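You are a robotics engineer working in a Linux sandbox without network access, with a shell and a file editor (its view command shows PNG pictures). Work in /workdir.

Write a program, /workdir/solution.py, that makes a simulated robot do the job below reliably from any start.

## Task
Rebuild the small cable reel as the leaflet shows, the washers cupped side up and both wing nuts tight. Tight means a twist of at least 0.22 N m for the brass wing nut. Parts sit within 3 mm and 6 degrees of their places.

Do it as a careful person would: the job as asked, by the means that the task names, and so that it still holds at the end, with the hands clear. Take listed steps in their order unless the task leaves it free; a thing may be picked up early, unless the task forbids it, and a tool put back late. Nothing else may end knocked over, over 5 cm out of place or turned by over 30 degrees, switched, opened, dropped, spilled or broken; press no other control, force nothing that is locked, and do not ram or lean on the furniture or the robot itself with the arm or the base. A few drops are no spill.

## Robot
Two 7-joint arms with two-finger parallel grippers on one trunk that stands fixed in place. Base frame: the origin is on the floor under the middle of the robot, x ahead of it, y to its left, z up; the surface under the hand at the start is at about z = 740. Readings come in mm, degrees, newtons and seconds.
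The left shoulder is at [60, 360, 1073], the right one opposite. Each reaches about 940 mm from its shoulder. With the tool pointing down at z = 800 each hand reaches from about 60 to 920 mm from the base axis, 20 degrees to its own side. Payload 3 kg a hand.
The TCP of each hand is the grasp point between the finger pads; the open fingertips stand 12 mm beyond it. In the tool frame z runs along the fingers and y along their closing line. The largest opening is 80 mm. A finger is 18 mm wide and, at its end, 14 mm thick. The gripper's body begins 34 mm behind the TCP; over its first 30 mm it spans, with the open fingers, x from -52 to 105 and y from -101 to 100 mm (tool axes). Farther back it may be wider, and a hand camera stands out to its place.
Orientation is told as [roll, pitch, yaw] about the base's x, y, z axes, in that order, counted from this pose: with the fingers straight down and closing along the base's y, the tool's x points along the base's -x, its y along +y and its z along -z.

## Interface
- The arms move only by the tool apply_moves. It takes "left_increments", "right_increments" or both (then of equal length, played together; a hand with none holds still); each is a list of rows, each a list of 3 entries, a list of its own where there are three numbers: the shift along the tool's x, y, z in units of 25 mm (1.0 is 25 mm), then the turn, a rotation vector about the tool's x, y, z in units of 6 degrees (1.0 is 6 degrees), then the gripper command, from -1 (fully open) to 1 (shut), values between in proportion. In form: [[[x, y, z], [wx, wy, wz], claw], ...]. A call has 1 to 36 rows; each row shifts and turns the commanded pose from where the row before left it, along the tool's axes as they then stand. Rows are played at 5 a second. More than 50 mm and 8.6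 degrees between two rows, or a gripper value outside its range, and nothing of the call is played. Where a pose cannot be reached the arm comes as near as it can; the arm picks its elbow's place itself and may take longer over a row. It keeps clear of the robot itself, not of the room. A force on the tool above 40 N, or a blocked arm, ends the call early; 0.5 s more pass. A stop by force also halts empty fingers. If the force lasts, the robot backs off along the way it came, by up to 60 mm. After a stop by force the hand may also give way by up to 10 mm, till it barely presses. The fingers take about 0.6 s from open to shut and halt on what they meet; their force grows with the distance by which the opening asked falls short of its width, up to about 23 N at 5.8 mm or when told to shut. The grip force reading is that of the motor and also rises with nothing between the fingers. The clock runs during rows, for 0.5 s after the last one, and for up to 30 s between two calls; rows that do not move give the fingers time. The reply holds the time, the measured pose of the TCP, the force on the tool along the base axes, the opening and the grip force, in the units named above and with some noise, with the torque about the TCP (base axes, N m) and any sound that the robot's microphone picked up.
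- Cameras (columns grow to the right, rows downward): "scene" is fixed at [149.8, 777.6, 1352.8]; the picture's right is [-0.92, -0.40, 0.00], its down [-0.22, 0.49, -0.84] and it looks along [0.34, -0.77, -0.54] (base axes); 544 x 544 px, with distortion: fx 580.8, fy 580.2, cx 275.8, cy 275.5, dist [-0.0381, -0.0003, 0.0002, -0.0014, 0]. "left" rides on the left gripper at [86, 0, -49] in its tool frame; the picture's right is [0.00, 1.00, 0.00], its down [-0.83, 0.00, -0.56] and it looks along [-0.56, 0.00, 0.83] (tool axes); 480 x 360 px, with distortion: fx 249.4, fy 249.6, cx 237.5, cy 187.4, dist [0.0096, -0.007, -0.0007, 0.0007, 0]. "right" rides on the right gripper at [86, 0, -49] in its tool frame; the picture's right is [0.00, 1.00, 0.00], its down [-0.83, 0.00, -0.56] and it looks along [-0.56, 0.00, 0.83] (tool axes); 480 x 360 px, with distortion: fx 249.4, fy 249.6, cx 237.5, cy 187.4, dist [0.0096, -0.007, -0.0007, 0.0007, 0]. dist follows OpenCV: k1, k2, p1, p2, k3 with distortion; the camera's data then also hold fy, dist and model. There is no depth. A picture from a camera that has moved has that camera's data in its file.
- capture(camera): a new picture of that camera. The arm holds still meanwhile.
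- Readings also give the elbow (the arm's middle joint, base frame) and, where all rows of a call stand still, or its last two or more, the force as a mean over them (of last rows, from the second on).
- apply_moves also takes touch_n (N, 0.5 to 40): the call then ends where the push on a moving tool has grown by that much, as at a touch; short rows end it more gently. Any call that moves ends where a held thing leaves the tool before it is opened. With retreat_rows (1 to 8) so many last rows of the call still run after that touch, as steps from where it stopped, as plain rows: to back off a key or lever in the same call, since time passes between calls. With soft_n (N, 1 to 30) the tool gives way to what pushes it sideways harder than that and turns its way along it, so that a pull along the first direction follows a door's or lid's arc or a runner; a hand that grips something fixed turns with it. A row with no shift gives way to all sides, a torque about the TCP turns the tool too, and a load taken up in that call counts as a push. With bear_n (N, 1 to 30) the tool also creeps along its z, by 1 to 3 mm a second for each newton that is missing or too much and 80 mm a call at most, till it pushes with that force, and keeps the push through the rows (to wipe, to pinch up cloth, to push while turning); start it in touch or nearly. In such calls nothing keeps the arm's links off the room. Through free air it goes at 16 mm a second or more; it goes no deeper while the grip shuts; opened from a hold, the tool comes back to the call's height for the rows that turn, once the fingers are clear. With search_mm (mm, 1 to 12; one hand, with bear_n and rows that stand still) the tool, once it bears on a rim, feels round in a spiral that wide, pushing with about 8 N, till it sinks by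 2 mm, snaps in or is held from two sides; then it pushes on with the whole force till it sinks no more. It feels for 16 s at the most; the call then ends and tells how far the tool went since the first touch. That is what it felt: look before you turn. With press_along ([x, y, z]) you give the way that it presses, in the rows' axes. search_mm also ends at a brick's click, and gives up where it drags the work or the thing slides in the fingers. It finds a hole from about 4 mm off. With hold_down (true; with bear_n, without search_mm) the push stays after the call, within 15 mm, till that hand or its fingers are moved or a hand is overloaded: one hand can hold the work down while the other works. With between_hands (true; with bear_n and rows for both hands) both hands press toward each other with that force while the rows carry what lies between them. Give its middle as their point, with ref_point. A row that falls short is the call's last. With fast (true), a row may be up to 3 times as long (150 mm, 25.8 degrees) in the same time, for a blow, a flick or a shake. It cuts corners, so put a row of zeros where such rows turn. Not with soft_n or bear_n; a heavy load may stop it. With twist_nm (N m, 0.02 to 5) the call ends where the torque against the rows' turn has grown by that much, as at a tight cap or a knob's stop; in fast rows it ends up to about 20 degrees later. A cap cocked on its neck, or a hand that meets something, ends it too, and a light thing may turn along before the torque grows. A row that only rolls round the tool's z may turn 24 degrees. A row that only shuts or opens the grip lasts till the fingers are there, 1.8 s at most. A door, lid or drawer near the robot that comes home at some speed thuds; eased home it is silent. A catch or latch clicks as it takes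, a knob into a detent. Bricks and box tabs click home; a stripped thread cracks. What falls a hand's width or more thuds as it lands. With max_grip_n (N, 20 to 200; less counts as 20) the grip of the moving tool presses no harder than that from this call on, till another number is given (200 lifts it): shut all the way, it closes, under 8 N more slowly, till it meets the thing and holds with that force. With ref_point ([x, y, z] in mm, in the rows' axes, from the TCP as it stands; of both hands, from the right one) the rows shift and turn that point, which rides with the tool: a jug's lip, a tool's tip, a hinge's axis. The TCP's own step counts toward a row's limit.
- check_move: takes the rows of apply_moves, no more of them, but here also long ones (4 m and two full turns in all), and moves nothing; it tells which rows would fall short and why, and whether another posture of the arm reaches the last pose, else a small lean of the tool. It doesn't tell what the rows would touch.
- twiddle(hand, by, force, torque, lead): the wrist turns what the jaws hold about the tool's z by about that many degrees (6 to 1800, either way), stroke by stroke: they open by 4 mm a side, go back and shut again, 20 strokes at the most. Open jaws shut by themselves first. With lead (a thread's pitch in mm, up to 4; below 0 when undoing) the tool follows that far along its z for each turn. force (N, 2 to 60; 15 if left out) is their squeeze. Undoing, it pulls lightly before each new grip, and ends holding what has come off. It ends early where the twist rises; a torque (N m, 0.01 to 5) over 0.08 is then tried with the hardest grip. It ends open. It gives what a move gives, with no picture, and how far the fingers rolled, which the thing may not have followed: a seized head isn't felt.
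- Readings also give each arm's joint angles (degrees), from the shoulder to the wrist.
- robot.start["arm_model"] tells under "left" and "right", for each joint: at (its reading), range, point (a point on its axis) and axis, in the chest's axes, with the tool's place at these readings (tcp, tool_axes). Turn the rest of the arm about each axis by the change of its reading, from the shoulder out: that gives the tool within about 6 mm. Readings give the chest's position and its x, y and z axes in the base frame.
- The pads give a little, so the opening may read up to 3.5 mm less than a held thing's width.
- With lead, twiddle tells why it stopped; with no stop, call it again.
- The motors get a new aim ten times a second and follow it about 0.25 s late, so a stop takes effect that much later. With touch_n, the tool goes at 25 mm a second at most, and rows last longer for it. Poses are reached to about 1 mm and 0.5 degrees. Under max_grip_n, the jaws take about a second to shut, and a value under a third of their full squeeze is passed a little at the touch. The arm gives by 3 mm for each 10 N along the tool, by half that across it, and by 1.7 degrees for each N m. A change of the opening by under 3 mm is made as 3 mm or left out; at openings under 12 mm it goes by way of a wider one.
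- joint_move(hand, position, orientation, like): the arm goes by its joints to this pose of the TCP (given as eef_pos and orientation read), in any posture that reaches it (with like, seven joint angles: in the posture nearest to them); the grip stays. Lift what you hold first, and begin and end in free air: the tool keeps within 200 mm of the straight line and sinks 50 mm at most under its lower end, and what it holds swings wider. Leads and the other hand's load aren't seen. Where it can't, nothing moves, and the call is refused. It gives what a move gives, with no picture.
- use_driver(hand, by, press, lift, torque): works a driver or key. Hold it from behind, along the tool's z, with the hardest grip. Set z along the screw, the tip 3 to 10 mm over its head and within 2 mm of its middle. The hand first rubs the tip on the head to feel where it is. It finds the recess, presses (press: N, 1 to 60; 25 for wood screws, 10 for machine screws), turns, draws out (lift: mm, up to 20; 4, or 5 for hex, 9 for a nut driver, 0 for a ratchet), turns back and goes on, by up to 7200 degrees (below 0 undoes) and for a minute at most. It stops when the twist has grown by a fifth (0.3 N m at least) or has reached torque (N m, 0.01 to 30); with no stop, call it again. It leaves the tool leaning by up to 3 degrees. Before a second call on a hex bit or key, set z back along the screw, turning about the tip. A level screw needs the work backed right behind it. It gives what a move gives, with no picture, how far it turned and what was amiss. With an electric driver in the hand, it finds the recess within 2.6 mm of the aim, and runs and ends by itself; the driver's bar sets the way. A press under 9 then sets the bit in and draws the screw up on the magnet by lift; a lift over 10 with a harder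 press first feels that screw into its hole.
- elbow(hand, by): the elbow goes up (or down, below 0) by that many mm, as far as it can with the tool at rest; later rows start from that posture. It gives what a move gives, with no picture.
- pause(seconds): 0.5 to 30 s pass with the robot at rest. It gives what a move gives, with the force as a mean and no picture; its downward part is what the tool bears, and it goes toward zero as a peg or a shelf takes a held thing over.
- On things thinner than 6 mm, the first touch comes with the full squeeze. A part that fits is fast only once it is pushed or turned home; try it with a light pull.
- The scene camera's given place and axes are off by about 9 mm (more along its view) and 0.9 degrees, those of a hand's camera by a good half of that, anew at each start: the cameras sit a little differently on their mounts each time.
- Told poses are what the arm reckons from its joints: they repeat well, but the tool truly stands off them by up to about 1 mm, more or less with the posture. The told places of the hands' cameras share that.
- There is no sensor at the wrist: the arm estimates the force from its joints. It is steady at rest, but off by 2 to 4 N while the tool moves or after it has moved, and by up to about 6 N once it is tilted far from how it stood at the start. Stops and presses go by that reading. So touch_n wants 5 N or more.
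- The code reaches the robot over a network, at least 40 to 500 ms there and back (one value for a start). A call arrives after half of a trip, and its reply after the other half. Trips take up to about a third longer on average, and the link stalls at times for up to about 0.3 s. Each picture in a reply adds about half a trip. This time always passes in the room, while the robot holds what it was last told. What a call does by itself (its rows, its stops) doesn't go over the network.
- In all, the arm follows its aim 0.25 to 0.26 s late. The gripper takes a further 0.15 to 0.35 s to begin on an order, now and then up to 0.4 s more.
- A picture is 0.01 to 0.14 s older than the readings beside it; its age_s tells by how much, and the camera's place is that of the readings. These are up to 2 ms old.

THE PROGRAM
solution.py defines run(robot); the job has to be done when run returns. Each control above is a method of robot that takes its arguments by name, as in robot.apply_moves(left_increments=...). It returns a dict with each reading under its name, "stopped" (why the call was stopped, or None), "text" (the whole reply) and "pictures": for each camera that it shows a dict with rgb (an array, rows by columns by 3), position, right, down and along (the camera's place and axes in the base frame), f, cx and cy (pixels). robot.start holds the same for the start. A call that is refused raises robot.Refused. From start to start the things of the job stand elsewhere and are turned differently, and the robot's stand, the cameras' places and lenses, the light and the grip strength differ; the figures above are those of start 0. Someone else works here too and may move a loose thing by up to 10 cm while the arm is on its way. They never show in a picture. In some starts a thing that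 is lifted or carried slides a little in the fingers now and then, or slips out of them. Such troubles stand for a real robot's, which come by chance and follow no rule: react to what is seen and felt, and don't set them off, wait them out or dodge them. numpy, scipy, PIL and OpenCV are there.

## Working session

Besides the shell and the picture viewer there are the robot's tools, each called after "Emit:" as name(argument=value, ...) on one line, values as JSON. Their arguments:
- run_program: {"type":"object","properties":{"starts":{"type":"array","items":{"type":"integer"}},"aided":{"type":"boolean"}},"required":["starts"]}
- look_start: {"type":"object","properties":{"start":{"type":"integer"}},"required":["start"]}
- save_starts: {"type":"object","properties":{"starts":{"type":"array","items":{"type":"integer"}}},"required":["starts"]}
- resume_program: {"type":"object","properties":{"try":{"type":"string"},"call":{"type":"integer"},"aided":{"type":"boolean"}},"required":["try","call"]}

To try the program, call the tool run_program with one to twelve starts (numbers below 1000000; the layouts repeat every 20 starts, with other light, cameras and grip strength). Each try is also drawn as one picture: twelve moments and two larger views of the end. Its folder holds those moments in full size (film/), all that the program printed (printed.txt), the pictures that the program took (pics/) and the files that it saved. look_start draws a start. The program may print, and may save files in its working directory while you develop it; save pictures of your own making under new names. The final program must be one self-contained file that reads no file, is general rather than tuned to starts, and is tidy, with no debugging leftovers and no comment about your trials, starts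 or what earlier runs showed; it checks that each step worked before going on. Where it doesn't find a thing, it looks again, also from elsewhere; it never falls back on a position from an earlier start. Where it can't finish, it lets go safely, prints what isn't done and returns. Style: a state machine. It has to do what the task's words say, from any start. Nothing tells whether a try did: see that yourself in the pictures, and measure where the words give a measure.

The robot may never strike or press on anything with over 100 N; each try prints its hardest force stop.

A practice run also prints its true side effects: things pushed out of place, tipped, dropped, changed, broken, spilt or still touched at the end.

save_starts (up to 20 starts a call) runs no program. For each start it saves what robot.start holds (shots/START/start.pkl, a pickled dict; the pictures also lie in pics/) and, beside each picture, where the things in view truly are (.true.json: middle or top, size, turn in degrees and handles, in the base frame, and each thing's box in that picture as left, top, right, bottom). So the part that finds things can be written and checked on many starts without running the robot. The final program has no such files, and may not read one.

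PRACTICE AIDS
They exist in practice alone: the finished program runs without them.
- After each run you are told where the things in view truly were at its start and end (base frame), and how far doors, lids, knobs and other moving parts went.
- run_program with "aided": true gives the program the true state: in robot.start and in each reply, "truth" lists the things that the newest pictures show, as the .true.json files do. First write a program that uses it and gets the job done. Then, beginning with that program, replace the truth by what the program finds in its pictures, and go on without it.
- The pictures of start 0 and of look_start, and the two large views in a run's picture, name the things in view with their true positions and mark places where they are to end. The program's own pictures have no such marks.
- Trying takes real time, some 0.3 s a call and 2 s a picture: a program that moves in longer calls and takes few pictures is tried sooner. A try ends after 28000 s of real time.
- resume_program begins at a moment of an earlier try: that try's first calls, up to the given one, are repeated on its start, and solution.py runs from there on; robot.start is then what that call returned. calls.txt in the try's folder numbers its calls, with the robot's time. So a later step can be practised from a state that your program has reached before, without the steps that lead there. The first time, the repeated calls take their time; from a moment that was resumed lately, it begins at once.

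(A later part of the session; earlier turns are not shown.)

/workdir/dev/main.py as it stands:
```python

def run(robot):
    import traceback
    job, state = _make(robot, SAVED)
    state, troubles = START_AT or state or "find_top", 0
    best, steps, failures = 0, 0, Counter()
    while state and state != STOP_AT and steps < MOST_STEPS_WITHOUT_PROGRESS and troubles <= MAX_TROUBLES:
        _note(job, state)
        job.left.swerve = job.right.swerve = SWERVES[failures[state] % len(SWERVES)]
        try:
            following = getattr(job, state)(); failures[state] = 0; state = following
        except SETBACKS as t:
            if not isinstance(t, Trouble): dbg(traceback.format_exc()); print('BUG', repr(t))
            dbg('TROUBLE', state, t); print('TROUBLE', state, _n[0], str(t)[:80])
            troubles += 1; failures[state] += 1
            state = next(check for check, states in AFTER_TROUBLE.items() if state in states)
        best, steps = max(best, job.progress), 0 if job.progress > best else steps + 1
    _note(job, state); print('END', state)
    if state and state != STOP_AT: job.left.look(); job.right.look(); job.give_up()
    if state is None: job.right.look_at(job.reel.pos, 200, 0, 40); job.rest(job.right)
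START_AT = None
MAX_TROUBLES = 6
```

Emit:
run_program(starts=[410,411,412,413,414,415,416,417,418,419])

```text
start 410: the program ran to its end; ended at 1846 s after 972 calls; force stops 0; side effects: none; picture: runs/072_start410/film.png
truly, at the start (base frame, mm): bolted reel flange middle [745.0, 25.0, 803.0], turned -67.0 degrees; reel stave middle [660.0, 376.0, 801.0], turned 14.0 degrees; reel stave middle [676.0, 310.0, 801.0], turned 14.0 degrees; reel stave middle [692.0, 244.0, 801.0], turned 14.0 degrees; reel stave middle [776.0, 404.0, 801.0], turned 14.0 degrees; reel stave middle [792.0, 338.0, 801.0], turned 14.0 degrees; reel stave middle [808.0, 272.0, 801.0], turned 14.0 degrees; loose reel flange middle [777.0, -260.0, 790.0], turned -90.0 degrees; cupped washer middle [620.0, -178.0, 761.0], turned -90.0 degrees; cupped washer middle [620.0, -230.0, 761.0], turned -90.0 degrees; brass wing nut middle [711.0, -376.0, 748.0], turned -149.0 degrees; brass wing nut middle [654.0, -353.0, 757.0], turned 107.0 degrees; stave board middle [734.0, 324.0, 750.0], turned -76.0 degrees; flange board middle [732.0, -260.0, 762.0], turned -90.0 degrees
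truly, at the end (base frame, mm): bolted reel flange middle [714.0, 27.0, 803.0], turned -88.0 degrees; reel stave middle [662.0, 54.0, 797.0], turned -27.0 degrees; reel stave middle [763.0, 58.0, 797.0], turned -147.0 degrees; reel stave middle [716.0, -30.0, 797.0], turned -87.0 degrees; reel stave middle [665.0, -4.0, 797.0], turned 33.0 degrees; reel stave middle [712.0, 85.0, 797.0], turned -87.0 degrees; reel stave middle [766.0, 1.0, 797.0], turned -27.0 degrees; loose reel flange middle [714.0, 28.0, 843.0], turned -87.0 degrees; cupped washer middle [712.0, 61.0, 851.0], turned -134.0 degrees; cupped washer middle [715.0, -6.0, 851.0], turned -123.0 degrees; brass wing nut middle [715.0, -7.0, 861.0], turned -57.0 degrees; brass wing nut middle [712.0, 61.0, 861.0], turned -88.0 degrees; flange board middle [732.0, -260.0, 762.0], turned -90.0 degrees; stave board middle [734.0, 324.0, 750.0], turned -76.0 degrees
set_stave: the left hand did not get through: stopped in row 11 (left hand): the held thing left the tool; the commanded pose is now the measured one
The reel is rebuilt and both wing nuts are tight.

start 411: the program ran to its end; ended at 1349 s after 918 calls; force stops 1, the hardest at 49 N; side effects: none; picture: runs/072_start411/film.png
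truly, at the start (base frame, mm): bolted reel flange middle [506.0, 104.0, 803.0], turned 116.0 degrees; reel stave middle [426.0, 449.0, 801.0], turned -2.0 degrees; reel stave middle [424.0, 381.0, 801.0], turned -2.0 degrees; reel stave middle [421.0, 313.0, 801.0], turned -2.0 degrees; reel stave middle [546.0, 444.0, 801.0], turned -2.0 degrees; reel stave middle [543.0, 376.0, 801.0], turned -2.0 degrees; reel stave middle [541.0, 308.0, 801.0], turned -2.0 degrees; loose reel flange middle [547.0, -195.0, 790.0], turned -91.0 degrees; cupped washer middle [392.0, -110.0, 761.0], turned -91.0 degrees; cupped washer middle [391.0, -162.0, 761.0], turned -91.0 degrees; brass wing nut middle [468.0, -285.0, 757.0], turned 73.0 degrees; brass wing nut middle [397.0, -250.0, 757.0], turned -20.0 degrees; stave board middle [483.0, 379.0, 750.0], turned -92.0 degrees; flange board middle [502.0, -194.0, 762.0], turned -91.0 degrees
truly, at the end (base frame, mm): bolted reel flange middle [517.0, 77.0, 803.0], turned 96.0 degrees; reel stave middle [469.0, 43.0, 797.0], turned 36.0 degrees; reel stave middle [511.0, 134.0, 797.0], turned -84.0 degrees; reel stave middle [570.0, 53.0, 797.0], turned 156.0 degrees; reel stave middle [464.0, 100.0, 797.0], turned -24.0 degrees; reel stave middle [564.0, 111.0, 797.0], turned -144.0 degrees; reel stave middle [522.0, 19.0, 797.0], turned -84.0 degrees; loose reel flange middle [516.0, 77.0, 843.0], turned -84.0 degrees; cupped washer middle [513.0, 110.0, 851.0], turned -131.0 degrees; cupped washer middle [520.0, 44.0, 851.0], turned -125.0 degrees; brass wing nut middle [520.0, 43.0, 861.0], turned -17.0 degrees; brass wing nut middle [513.0, 111.0, 861.0], turned -86.0 degrees; flange board middle [502.0, -196.0,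 762.0], turned -91.0 degrees; stave board middle [483.0, 379.0, 750.0], turned -92.0 degrees
The reel is rebuilt and both wing nuts are tight.

start 412: the program ran to its end; ended at 1253 s after 745 calls; force stops 0; side effects: none; picture: runs/072_start412/film.png
truly, at the start (base frame, mm): bolted reel flange middle [425.0, 27.0, 803.0], turned 19.0 degrees; reel stave middle [431.0, 363.0, 801.0], turned 8.0 degrees; reel stave middle [440.0, 295.0, 801.0], turned 8.0 degrees; reel stave middle [450.0, 228.0, 801.0], turned 8.0 degrees; reel stave middle [550.0, 379.0, 801.0], turned 8.0 degrees; reel stave middle [559.0, 312.0, 801.0], turned 8.0 degrees; reel stave middle [569.0, 245.0, 801.0], turned 8.0 degrees; loose reel flange middle [564.0, -256.0, 790.0], turned -88.0 degrees; cupped washer middle [404.0, -179.0, 761.0], turned -88.0 degrees; cupped washer middle [406.0, -231.0, 761.0], turned -88.0 degrees; brass wing nut middle [461.0, -317.0, 757.0], turned -77.0 degrees; brass wing nut middle [425.0, -365.0, 757.0], turned -104.0 degrees; flange board middle [519.0, -257.0, 762.0], turned -88.0 degrees; stave board middle [500.0, 304.0, 750.0], turned -82.0 degrees; leaflet middle [806.0, -10.0, 873.0], turned -85.0 degrees
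truly, at the end (base frame, mm): bolted reel flange middle [432.0, 31.0, 803.0], turned 10.0 degrees; reel stave middle [411.0, -22.0, 797.0], turned -111.0 degrees; reel stave middle [395.0, 76.0, 797.0], turned -51.0 degrees; reel stave middle [489.0, 41.0, 797.0], turned -171.0 degrees; reel stave middle [468.0, -13.0, 797.0], turned 129.0 degrees; reel stave middle [374.0, 22.0, 797.0], turned 9.0 degrees; reel stave middle [452.0, 86.0, 797.0], turned -111.0 degrees; loose reel flange middle [432.0, 32.0, 843.0], turned -170.0 degrees; cupped washer middle [398.0, 26.0, 851.0], turned -109.0 degrees; cupped washer middle [465.0, 38.0, 851.0], turned -101.0 degrees; brass wing nut middle [465.0, 37.0, 861.0], turned -87.0 degrees; brass wing nut middle [398.0, 26.0, 861.0], turned -21.0 degrees; flange board middle [519.0, -258.0, 762.0], turned -88.0 degrees; stave board middle [500.0, 304.0, 750.0], turned -82.0 degrees
The reel is rebuilt and both wing nuts are tight.

start 413: the program ran to its end; ended at 1130 s after 670 calls; force stops 0; side effects: none; picture: runs/072_start413/film.png
truly, at the start (base frame, mm): bolted reel flange middle [541.0, 10.0, 803.0], turned -174.0 degrees; reel stave middle [504.0, 387.0, 801.0], turned -3.0 degrees; reel stave middle [501.0, 319.0, 801.0], turned -3.0 degrees; reel stave middle [498.0, 251.0, 801.0], turned -3.0 degrees; reel stave middle [624.0, 382.0, 801.0], turned -3.0 degrees; reel stave middle [621.0, 314.0, 801.0], turned -3.0 degrees; reel stave middle [618.0, 246.0, 801.0], turned -3.0 degrees; loose reel flange middle [577.0, -236.0, 790.0], turned -85.0 degrees; cupped washer middle [414.0, -167.0, 761.0], turned -85.0 degrees; cupped washer middle [418.0, -219.0, 761.0],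 turned -85.0 degrees; brass wing nut middle [423.0, -275.0, 762.0], turned 5.0 degrees; brass wing nut middle [428.0, -329.0, 762.0], turned 5.0 degrees; stave board middle [561.0, 316.0, 750.0], turned -93.0 degrees; flange board middle [533.0, -240.0, 762.0], turned -85.0 degrees; leaflet middle [820.0, -42.0, 873.0], turned -86.0 degrees
truly, at the end (base frame, mm): bolted reel flange middle [557.0, 20.0, 803.0], turned 174.0 degrees; reel stave middle [524.0, -27.0, 797.0], turned -126.0 degrees; reel stave middle [534.0, 73.0, 797.0], turned -66.0 degrees; reel stave middle [615.0, 15.0, 797.0], turned 174.0 degrees; reel stave middle [581.0, -32.0, 797.0], turned -66.0 degrees; reel stave middle [500.0, 26.0, 797.0], turned -6.0 degrees; reel stave middle [591.0, 67.0, 797.0], turned -126.0 degrees; loose reel flange middle [557.0, 21.0, 843.0], turned 174.0 degrees; cupped washer middle [524.0, 23.0, 851.0], turned -117.0 degrees; cupped washer middle [591.0, 18.0, 851.0], turned -110.0 degrees; brass wing nut middle [591.0, 17.0, 861.0], turned -85.0 degrees; brass wing nut middle [523.0, 23.0, 861.0], turned -51.0 degrees; flange board middle [533.0, -240.0, 762.0], turned -85.0 degrees; stave board middle [561.0, 316.0, 750.0], turned -93.0 degrees
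The reel is rebuilt and both wing nuts are tight.

start 414: the program ran to its end; ended at 1396 s after 809 calls; force stops 0; side effects: none; picture: runs/072_start414/film.png
truly, at the start (base frame, mm): bolted reel flange middle [620.0, -8.0, 803.0], turned -171.0 degrees; reel stave middle [560.0, 319.0, 801.0], turned 2.0 degrees; reel stave middle [563.0, 251.0, 801.0], turned 2.0 degrees; reel stave middle [566.0, 183.0, 801.0], turned 2.0 degrees; reel stave middle [680.0, 324.0, 801.0], turned 2.0 degrees; reel stave middle [683.0, 256.0, 801.0], turned 2.0 degrees; reel stave middle [686.0, 188.0, 801.0], turned 2.0 degrees; loose reel flange middle [670.0, -259.0, 790.0], turned -90.0 degrees; cupped washer middle [513.0, -178.0, 761.0], turned -90.0 degrees; cupped washer middle [513.0, -230.0, 761.0], turned -90.0 degrees; brass wing nut middle [560.0, -294.0, 757.0], turned -76.0 degrees; brass wing nut middle [513.0, -340.0, 762.0], turned 0.0 degrees; flange board middle [625.0, -259.0, 762.0], turned -90.0 degrees; stave board middle [623.0, 254.0, 750.0], turned -88.0 degrees; leaflet middle [944.0, -115.0, 873.0], turned -80.0 degrees
truly, at the end (base frame, mm): bolted reel flange middle [620.0, 12.0, 803.0], turned -177.0 degrees; reel stave middle [593.0, -39.0, 797.0], turned -117.0 degrees; reel stave middle [588.0, 61.0, 797.0], turned -57.0 degrees; reel stave middle [677.0, 15.0, 797.0], turned -177.0 degrees; reel stave middle [651.0, -36.0, 797.0], turned -57.0 degrees; reel stave middle [562.0, 10.0, 797.0], turned 3.0 degrees; reel stave middle [646.0, 64.0, 797.0], turned -117.0 degrees; loose reel flange middle [619.0, 13.0, 843.0], turned -177.0 degrees; cupped washer middle [586.0, 10.0, 851.0], turned -116.0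 degrees; cupped washer middle [654.0, 15.0, 851.0], turned -111.0 degrees; brass wing nut middle [654.0, 14.0, 861.0], turned -85.0 degrees; brass wing nut middle [586.0, 11.0, 861.0], turned -42.0 degrees; flange board middle [625.0, -259.0, 762.0], turned -90.0 degrees; stave board middle [623.0, 254.0, 750.0], turned -88.0 degrees
The reel is rebuilt and both wing nuts are tight.

start 415: the program ran to its end; ended at 1321 s after 821 calls; force stops 0; side effects: none; picture: runs/072_start415/film.png
truly, at the start (base frame, mm): bolted reel flange middle [454.0, -19.0, 803.0], turned 108.0 degrees; reel stave middle [364.0, 325.0, 801.0], turned 0.0 degrees; reel stave middle [364.0, 257.0, 801.0], turned 0.0 degrees; reel stave middle [365.0, 189.0, 801.0], turned 0.0 degrees; reel stave middle [484.0, 326.0, 801.0], turned 0.0 degrees; reel stave middle [484.0, 258.0, 801.0], turned 0.0 degrees; reel stave middle [485.0, 190.0, 801.0], turned 0.0 degrees; loose reel flange middle [506.0, -303.0, 790.0], turned -97.0 degrees; cupped washer middle [361.0, -201.0, 761.0], turned -97.0 degrees; cupped washer middle [354.0, -253.0, 761.0], turned -97.0 degrees; stave board middle [424.0, 258.0, 750.0], turned -90.0 degrees; flange board middle [461.0, -297.0, 762.0], turned -97.0 degrees; leaflet middle [755.0, -31.0, 873.0], turned -91.0 degrees
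truly, at the end (base frame, mm): bolted reel flange middle [460.0, -34.0, 803.0], turned 95.0 degrees; reel stave middle [412.0, -68.0, 797.0], turned 35.0 degrees; reel stave middle [455.0, 23.0, 797.0], turned -85.0 degrees; reel stave middle [512.0, -59.0, 797.0], turned 154.0 degrees; reel stave middle [407.0, -10.0, 797.0], turned -25.0 degrees; reel stave middle [508.0, -2.0, 797.0], turned -145.0 degrees; reel stave middle [465.0, -92.0, 797.0], turned -85.0 degrees; loose reel flange middle [460.0, -35.0, 843.0], turned -85.0 degrees; cupped washer middle [457.0, -1.0, 851.0], turned -127.0 degrees; cupped washer middle [463.0, -68.0, 851.0], turned -120.0 degrees; brass wing nut middle [457.0, 0.0, 861.0], turned -87.0 degrees; brass wing nut middle [463.0, -68.0, 861.0], turned -17.0 degrees; flange board middle [462.0, -297.0, 762.0], turned -97.0 degrees; stave board middle [424.0, 258.0, 750.0], turned -90.0 degrees; leaflet middle [755.0, -31.0, 873.0], turned -91.0 degrees
The reel is rebuilt and both wing nuts are tight.

start 416: the program ran to its end; ended at 1314 s after 894 calls; force stops 0; side effects: none; picture: runs/072_start416/film.png
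truly, at the start (base frame, mm): bolted reel flange middle [385.0, -83.0, 803.0], turned -62.0 degrees; reel stave middle [394.0, 295.0, 801.0], turned -8.0 degrees; reel stave middle [384.0, 227.0, 801.0], turned -8.0 degrees; reel stave middle [375.0, 160.0, 801.0], turned -8.0 degrees; reel stave middle [513.0, 278.0, 801.0], turned -8.0 degrees; reel stave middle [503.0, 210.0, 801.0], turned -8.0 degrees; reel stave middle [493.0, 143.0, 801.0], turned -8.0 degrees; loose reel flange middle [510.0, -349.0, 790.0], turned -89.0 degrees; cupped washer middle [351.0, -271.0, 761.0], turned -89.0 degrees; cupped washer middle [352.0, -323.0, 761.0], turned -89.0 degrees; brass wing nut middle [349.0, -445.0, 757.0], turned 157.0 degrees; brass wing nut middle [415.0, -442.0, 757.0], turned 168.0 degrees; leaflet middle [733.0, -8.0, 873.0], turned -91.0 degrees; flange board middle [465.0, -350.0, 762.0], turned -89.0 degrees; stave board middle [444.0, 219.0, 750.0], turned -98.0 degrees
truly, at the end (base frame, mm): bolted reel flange middle [374.0, -85.0, 803.0], turned -74.0 degrees; reel stave middle [318.0, -72.0, 797.0], turned -14.0 degrees; reel stave middle [414.0, -44.0, 797.0], turned -134.0 degrees; reel stave middle [391.0, -141.0, 797.0], turned 106.0 degrees; reel stave middle [334.0, -127.0, 797.0], turned -134.0 degrees; reel stave middle [358.0, -30.0, 797.0], turned -74.0 degrees; reel stave middle [431.0, -99.0, 797.0], turned 166.0 degrees; loose reel flange middle [374.0, -85.0, 843.0], turned -74.0 degrees; cupped washer middle [365.0, -53.0, 851.0], turned -106.0 degrees; cupped washer middle [384.0, -117.0, 851.0], turned -96.0 degrees; brass wing nut middle [365.0, -52.0, 861.0], turned -61.0 degrees; brass wing nut middle [384.0, -118.0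, 861.0], turned -37.0 degrees; flange board middle [465.0, -350.0, 762.0], turned -89.0 degrees; stave board middle [444.0, 219.0, 750.0], turned -98.0 degrees; leaflet middle [733.0, -8.0, 873.0], turned -91.0 degrees
The reel is rebuilt and both wing nuts are tight.

start 417: the program ran to its end; ended at 1500 s after 860 calls; force stops 0; side effects: none; picture: runs/072_start417/film.png
truly, at the start (base frame, mm): bolted reel flange middle [502.0, 104.0, 803.0], turned 116.0 degrees; reel stave middle [442.0, 454.0, 801.0], turned -1.0 degrees; reel stave middle [441.0, 386.0, 801.0], turned -1.0 degrees; reel stave middle [439.0, 318.0, 801.0], turned -1.0 degrees; reel stave middle [562.0, 452.0, 801.0], turned -1.0 degrees; reel stave middle [561.0, 384.0, 801.0], turned -1.0 degrees; reel stave middle [559.0, 316.0, 801.0], turned -1.0 degrees; loose reel flange middle [531.0, -185.0, 790.0], turned -87.0 degrees; cupped washer middle [369.0, -112.0, 761.0], turned -87.0 degrees; cupped washer middle [372.0, -164.0, 761.0], turned -87.0 degrees; brass wing nut middle [483.0, -308.0, 748.0], turned 80.0 degrees; brass wing nut middle [420.0, -263.0, 757.0], turned 67.0 degrees; stave board middle [501.0, 385.0, 750.0], turned -91.0 degrees; flange board middle [486.0, -187.0, 762.0], turned -87.0 degrees
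truly, at the end (base frame, mm): bolted reel flange middle [505.0, 106.0, 803.0], turned 101.0 degrees; reel stave middle [461.0, 68.0, 797.0], turned 41.0 degrees; reel stave middle [494.0, 163.0, 797.0], turned -79.0 degrees; reel stave middle [560.0, 87.0, 797.0], turned 161.0 degrees; reel stave middle [450.0, 125.0, 797.0], turned -19.0 degrees; reel stave middle [549.0, 144.0, 797.0], turned -139.0 degrees; reel stave middle [516.0, 49.0, 797.0], turned -79.0 degrees; loose reel flange middle [505.0, 106.0, 843.0], turned -79.0 degrees; cupped washer middle [498.0, 139.0, 851.0], turned -119.0 degrees; cupped washer middle [511.0, 73.0, 851.0], turned -117.0 degrees; brass wing nut middle [498.0, 139.0, 861.0], turned -78.0 degrees; brass wing nut middle [511.0, 73.0, 861.0], turned -9.0 degrees; flange board middle [486.0, -186.0, 762.0], turned -87.0 degrees; stave board middle [501.0, 385.0, 750.0], turned -91.0 degrees
The reel is rebuilt and both wing nuts are tight.

start 418: the program ran to its end; ended at 1738 s after 914 calls; force stops 0; side effects: none; picture: runs/072_start418/film.png
truly, at the start (base frame, mm): bolted reel flange middle [483.0, -88.0, 803.0], turned 31.0 degrees; reel stave middle [359.0, 265.0, 801.0], turned 3.0 degrees; reel stave middle [363.0, 197.0, 801.0], turned 3.0 degrees; reel stave middle [366.0, 129.0, 801.0], turned 3.0 degrees; reel stave middle [479.0, 271.0, 801.0], turned 3.0 degrees; reel stave middle [482.0, 203.0, 801.0], turned 3.0 degrees; reel stave middle [486.0, 136.0, 801.0], turned 3.0 degrees; loose reel flange middle [476.0, -367.0, 790.0], turned -94.0 degrees; cupped washer middle [325.0, -274.0, 761.0], turned -94.0 degrees; cupped washer middle [321.0, -326.0, 761.0], turned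 -94.0 degrees; brass wing nut middle [339.0, -437.0, 757.0], turned 30.0 degrees; stave board middle [422.0, 200.0, 750.0], turned -87.0 degrees; flange board middle [431.0, -364.0, 762.0], turned -94.0 degrees; leaflet middle [756.0, 10.0, 873.0], turned -96.0 degrees
truly, at the end (base frame, mm): bolted reel flange middle [499.0, -74.0, 803.0], turned 16.0 degrees; reel stave middle [540.0, -114.0, 797.0], turned -44.0 degrees; reel stave middle [443.0, -89.0, 797.0], turned 16.0 degrees; reel stave middle [513.0, -18.0, 797.0], turned -104.0 degrees; reel stave middle [485.0, -130.0, 797.0], turned -104.0 degrees; reel stave middle [457.0, -33.0, 797.0], turned -45.0 degrees; reel stave middle [555.0, -58.0, 797.0], turned -164.0 degrees; loose reel flange middle [499.0, -74.0, 843.0], turned -164.0 degrees; cupped washer middle [466.0, -84.0, 851.0], turned -128.0 degrees; cupped washer middle [531.0, -64.0, 851.0], turned -114.0 degrees; brass wing nut middle [532.0, -65.0, 861.0], turned -106.0 degrees; brass wing nut middle [466.0, -83.0, 861.0], turned -30.0 degrees; flange board middle [431.0, -364.0, 762.0], turned -94.0 degrees; stave board middle [422.0, 200.0, 750.0], turned -87.0 degrees
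set_stave: the left hand did not get through: stopped in row 13 (left hand): the held thing left the tool; the commanded pose is now the measured one
set_stave: the left hand did not get through: stopped in row 20 (left hand): the held thing left the tool; the commanded pose is now the measured one
take_nut: the right hand did not get through: stopped in row 6 (right hand): the held thing left the tool; the commanded pose is now the measured one
The reel is rebuilt and both wing nuts are tight.

start 419: the program ran to its end; ended at 1418 s after 871 calls; force stops 0; side effects: none; picture: runs/072_start419/film.png
truly, at the start (base frame, mm): bolted reel flange middle [598.0, -18.0, 803.0], turned -18.0 degrees; reel stave middle [552.0, 354.0, 801.0], turned -1.0 degrees; reel stave middle [550.0, 286.0, 801.0], turned -1.0 degrees; reel stave middle [549.0, 218.0, 801.0], turned -1.0 degrees; reel stave middle [672.0, 351.0, 801.0], turned -1.0 degrees; reel stave middle [670.0, 283.0, 801.0], turned -1.0 degrees; reel stave middle [669.0, 215.0, 801.0], turned -1.0 degrees; loose reel flange middle [635.0, -359.0, 790.0], turned -110.0 degrees; cupped washer middle [515.0, -229.0, 761.0], turned -110.0 degrees; cupped washer middle [497.0, -278.0, 761.0], turned -110.0 degrees; brass wing nut middle [467.0, -403.0, 757.0], turned -49.0 degrees; brass wing nut middle [508.0, -424.0, 757.0], turned 99.0 degrees; flange board middle [592.0, -344.0, 762.0], turned -110.0 degrees; stave board middle [610.0, 285.0, 750.0], turned -91.0 degrees; leaflet middle [886.0, -45.0, 873.0], turned -90.0 degrees
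truly, at the end (base frame, mm): bolted reel flange middle [594.0, -10.0, 803.0], turned -24.0 degrees; reel stave middle [548.0, -44.0, 797.0], turned 36.0 degrees; reel stave middle [588.0, 48.0, 797.0], turned -84.0 degrees; reel stave middle [648.0, -33.0, 797.0], turned 156.0 degrees; reel stave middle [601.0, -67.0, 797.0], turned 96.0 degrees; reel stave middle [541.0, 14.0, 797.0], turned -24.0 degrees; reel stave middle [641.0, 25.0, 797.0], turned -144.0 degrees; loose reel flange middle [595.0, -9.0, 843.0], turned 156.0 degrees; cupped washer middle [564.0, 4.0, 851.0], turned -128.0 degrees; cupped washer middle [626.0, -23.0, 851.0], turned -123.0 degrees; brass wing nut middle [563.0, 4.0, 861.0], turned -27.0 degrees; brass wing nut middle [625.0, -23.0, 861.0], turned -99.0 degrees; flange board middle [593.0, -344.0, 762.0], turned -110.0 degrees; stave board middle [610.0, 285.0, 750.0], turned -91.0 degrees
set_stave: the left hand did not get through: stopped in row 10 (left hand): the held thing left the tool; the commanded pose is now the measured one
take_nut: the brass thing does not look like a wing nut
take_nut: the brass thing does not look like a wing nut
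The reel is rebuilt and both wing nuts are tight.
```

```bash
cd /workdir && cmp solution.py final_v4.py && echo same && ls runs/072_start411 && ls runs/072_start411/pics | tail -8 && grep -n -i "force\|stop" runs/072_start411/calls.txt | head -20; tail -5 runs/072_start411/calls.txt; cat runs/072_start411/printed.txt | tail
```

```text
same
calls.txt
film
film.png
pics
printed.txt
solution.py
971_right.json
971_right.png
973_right.json
973_right.png
975_right.json
975_right.png
977_right.json
977_right.png
914 1340.7 s apply_moves
915 1340.8 s capture
916 1344.1 s apply_moves
917 1344.1 s capture
918 1348.9 s apply_moves
The reel is rebuilt and both wing nuts are tight.
```

```bash
cd /workdir && python3 - <<'E'
import glob
from PIL import Image, ImageDraw
for run,rng,name in (("072",range(410,420),"end072.png"),("071",range(400,410),"end071.png")):
    tiles=[]
    for s in rng:
        fs=sorted(glob.glob(f"runs/{run}_start{s}/pics/*_right.png"))
        im=Image.open(fs[-1]).convert("RGB").crop((70,40,410,300)).resize((442,338),Image.LANCZOS)
        ImageDraw.Draw(im).text((4,4),str(s),fill=(255,0,0))
        tiles.append(im)
    W=Image.new("RGB",(442*4,338*3))
    for i,t in enumerate(tiles): W.paste(t,(442*(i%4),338*(i//4)))
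    W.save(name)
E
```

```text
(no output)
```

View /workdir/end072.png

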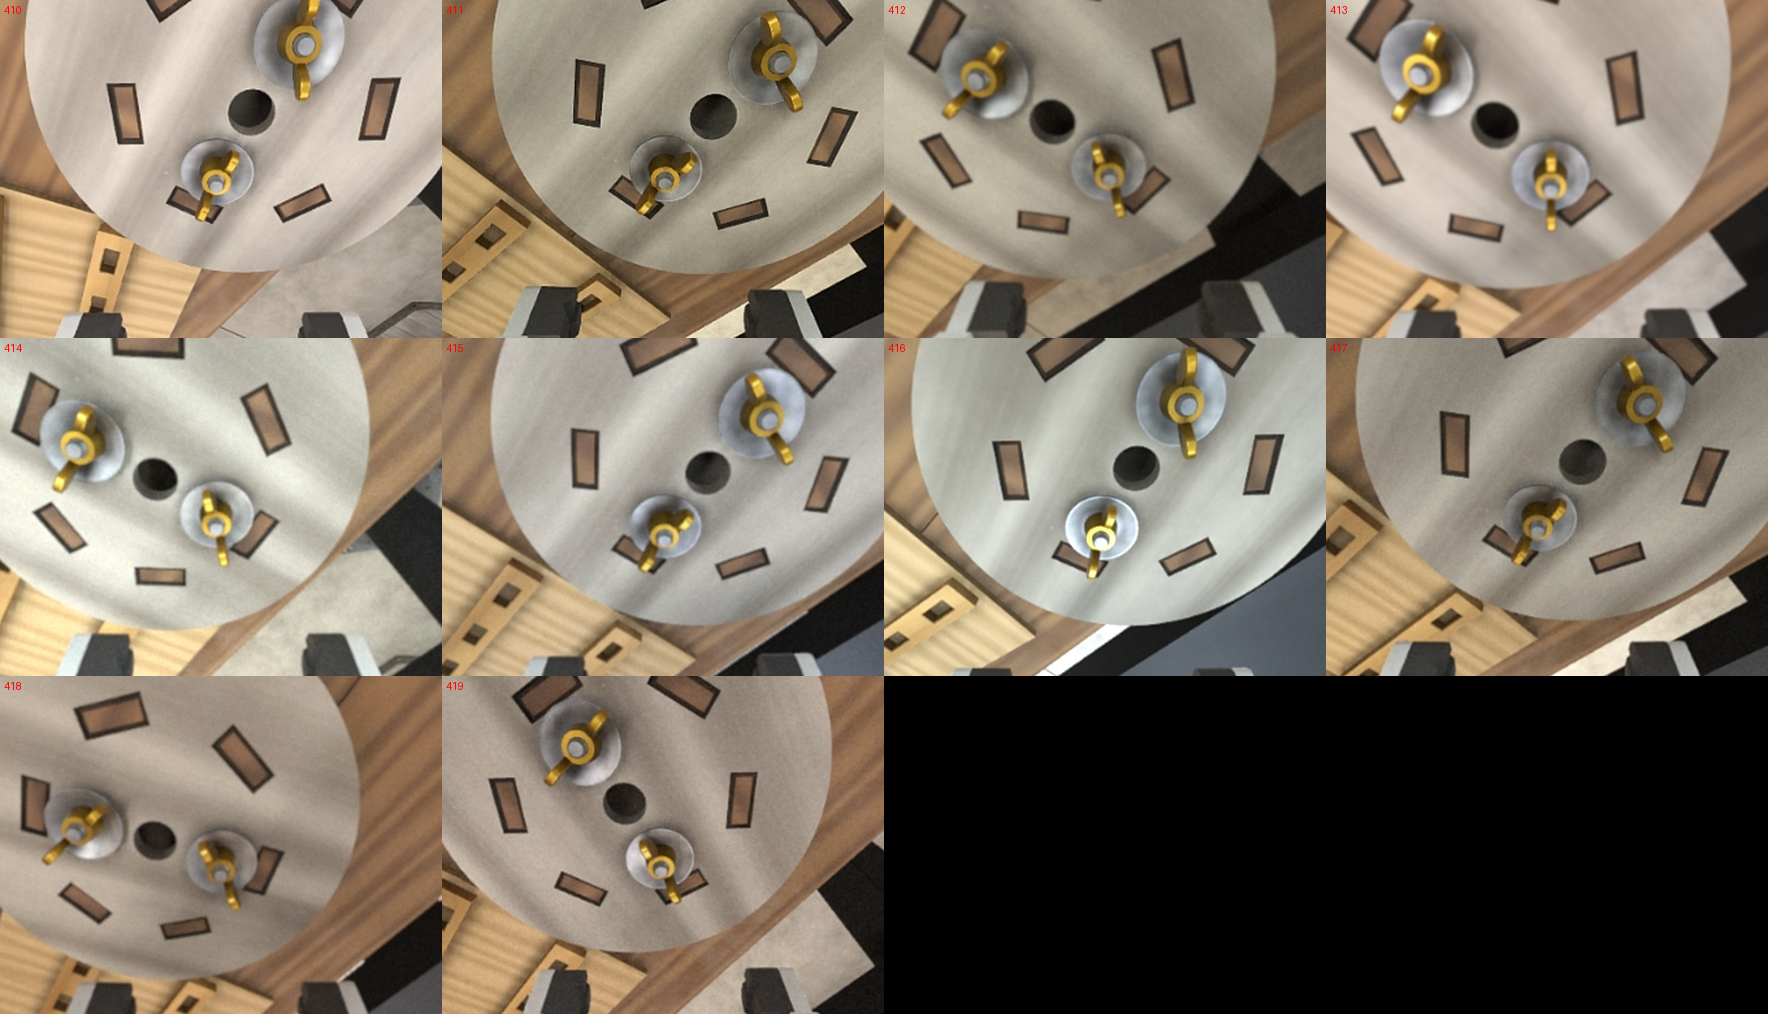

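View /workdir/runs/072_start411/film.png

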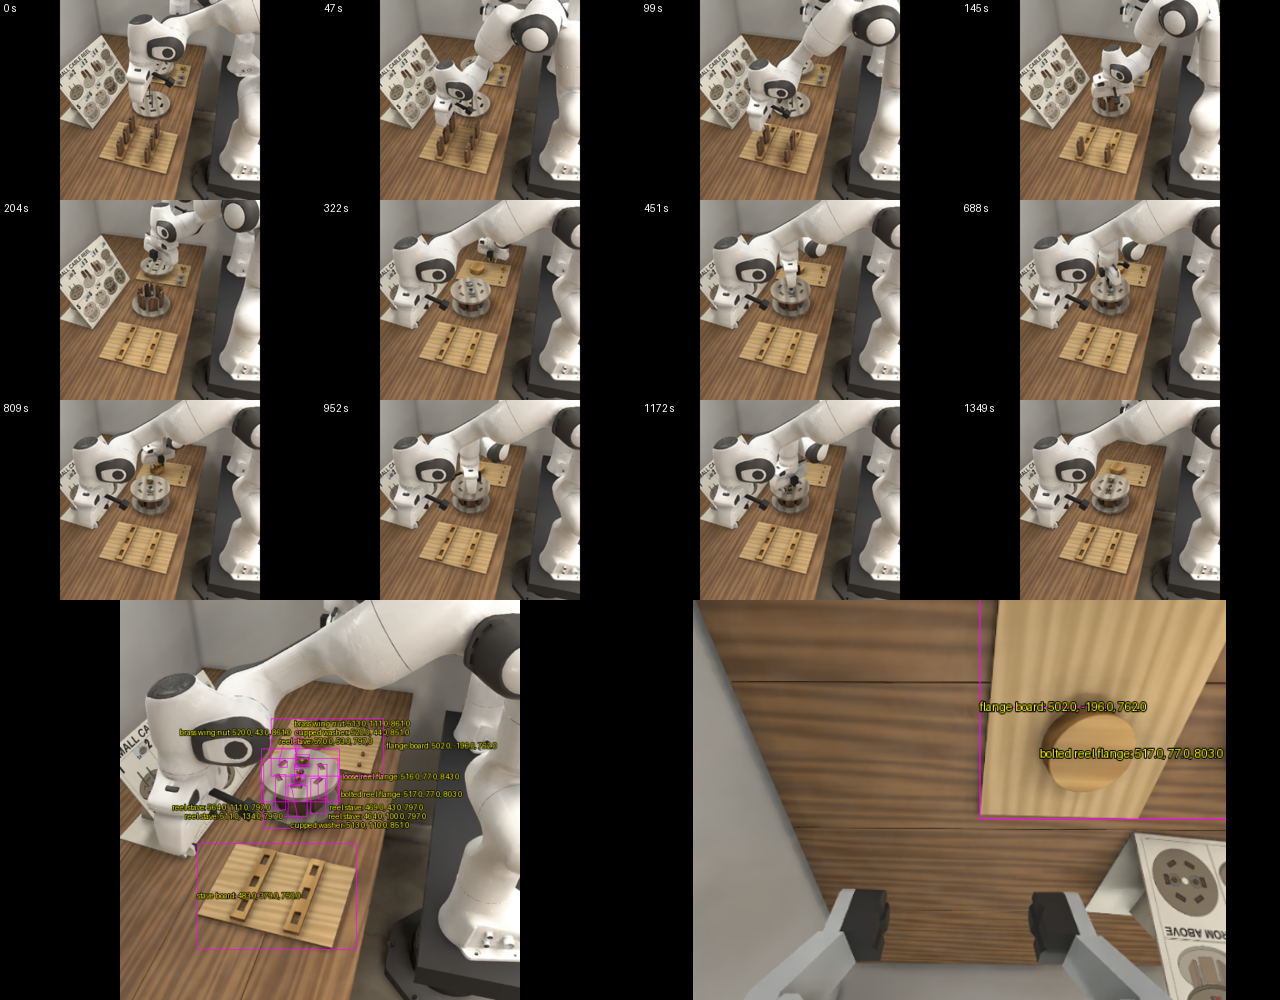

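View /workdir/end071.png

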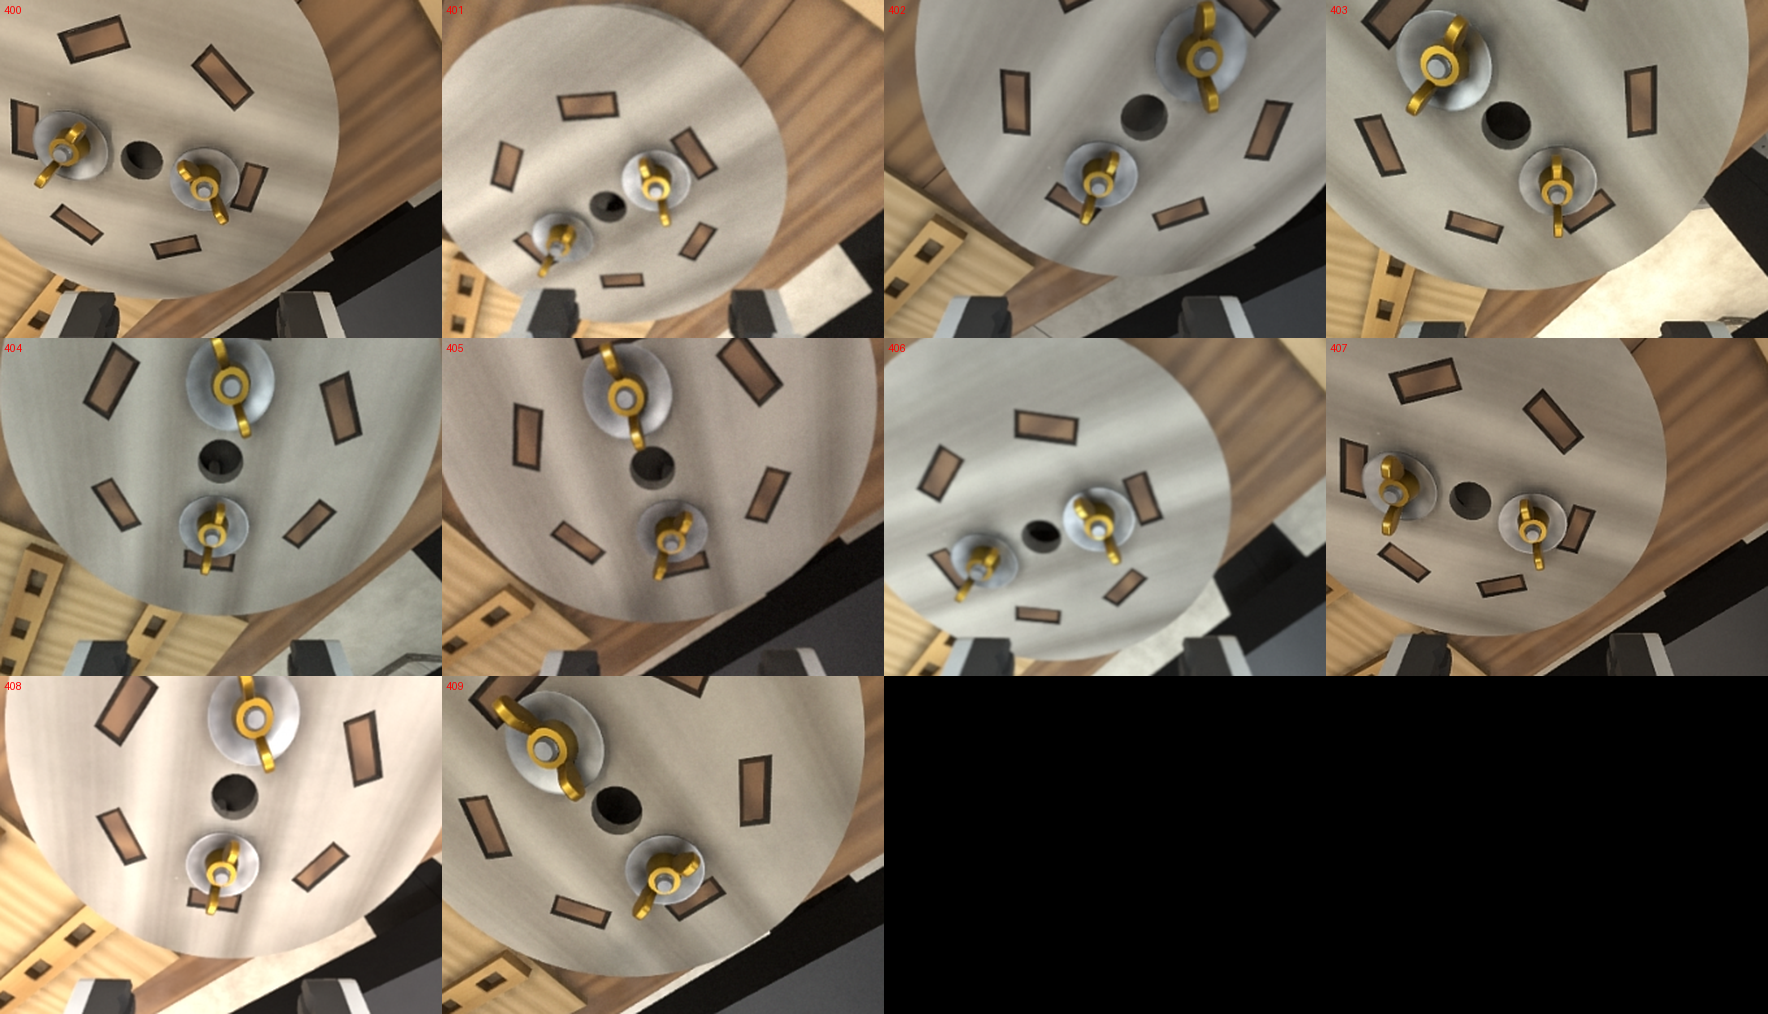

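```bash
cd /workdir && cat dev/build.sh dev/final.sh dev/lg.sh; ls dev src; wc -l src/*; grep -n "stopped" solution.py | head -60
```

```text
#!/bin/bash
# usage: build.sh [stop_state] [state file] [extra dev file]
cd /workdir
{ cat src/*.py dev/hooks.py; echo "STOP_AT = '${1}'"; if [ -n "$2" ]; then echo "SAVED = $(cat $2)"; else echo "SAVED = None"; fi; cat dev/main.py; [ -n "$3" ] && cat $3; } > solution.py
python3 -m py_compile solution.py && echo built
#!/bin/bash
# builds the tidy final program
cd /workdir
cat src/*.py | grep -vE '^\s*dbg\(' > solution.py
python3 -m py_compile solution.py && echo final built && grep -c dbg solution.py; wc -l solution.py
#!/bin/bash
# usage: lg.sh run [width] -> notes only
grep -vE "^   #|head pan|changed by as much|approached as far as the arm can: row 1$" /workdir/runs/$1/log.txt | cut -c1-${2:-170}
dev:
at.py
b1.py
b2.py
b3.py
base.py
build.sh
c1.py
c2.py
c3.py
c4.py
crop.py
drop.py
e1.py
e2.py
e3.py
e4.py
ed.py
el.py
final.sh
fk.py
fw.py
g1.py
hooks.py
jt.py
k.py
leans.py
lg.sh
ls.py
ls1.py
main.py
mont.py
n1.py
nb.py
off.py
p1.py
q1.py
q2.py
r1.py
r2.py
s1.py
s2.py
s3.py
slip.py
st.py
t1.py
t2.py
t3.py
t4.py
t5.py
tl.sh
topv.py
touch.py
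tp.py
tv.py
tw.py
unused.py
vis.py
vm.py
w1.py
w2.py
x.py

src:
a_motion.py
b_vision.py
c_parts.py
c_parts2.py
d_job.py
e_staves.py
f_top.py
g_washers.py
h_nuts.py
i_run.py
   418 src/a_motion.py
   294 src/b_vision.py
   457 src/c_parts.py
   119 src/c_parts2.py
   217 src/d_job.py
   276 src/e_staves.py
   165 src/f_top.py
   262 src/g_washers.py
   304 src/h_nuts.py
    55 src/i_run.py
  2567 total
89:        self.stopped = None
95:            reply = {"stopped": f"refused: {refusal}", "text": ""}
97:        self.stopped = reply["stopped"]
104:            if self.stopped:
106:        if not self.stopped and "out of reach" in reply["text"] and any(hand.is_short for hand in rows):
107:            self.stopped = "out of reach"
110:        for hand in rows if self.stopped else ():
112:        return not self.stopped
239:            raise Trouble(f"the {self.side} hand did not get through: {self.link.stopped}")
413:        return not self.link.stopped
417:            raise Trouble(f"the hands did not get through: {self.link.stopped}")
```

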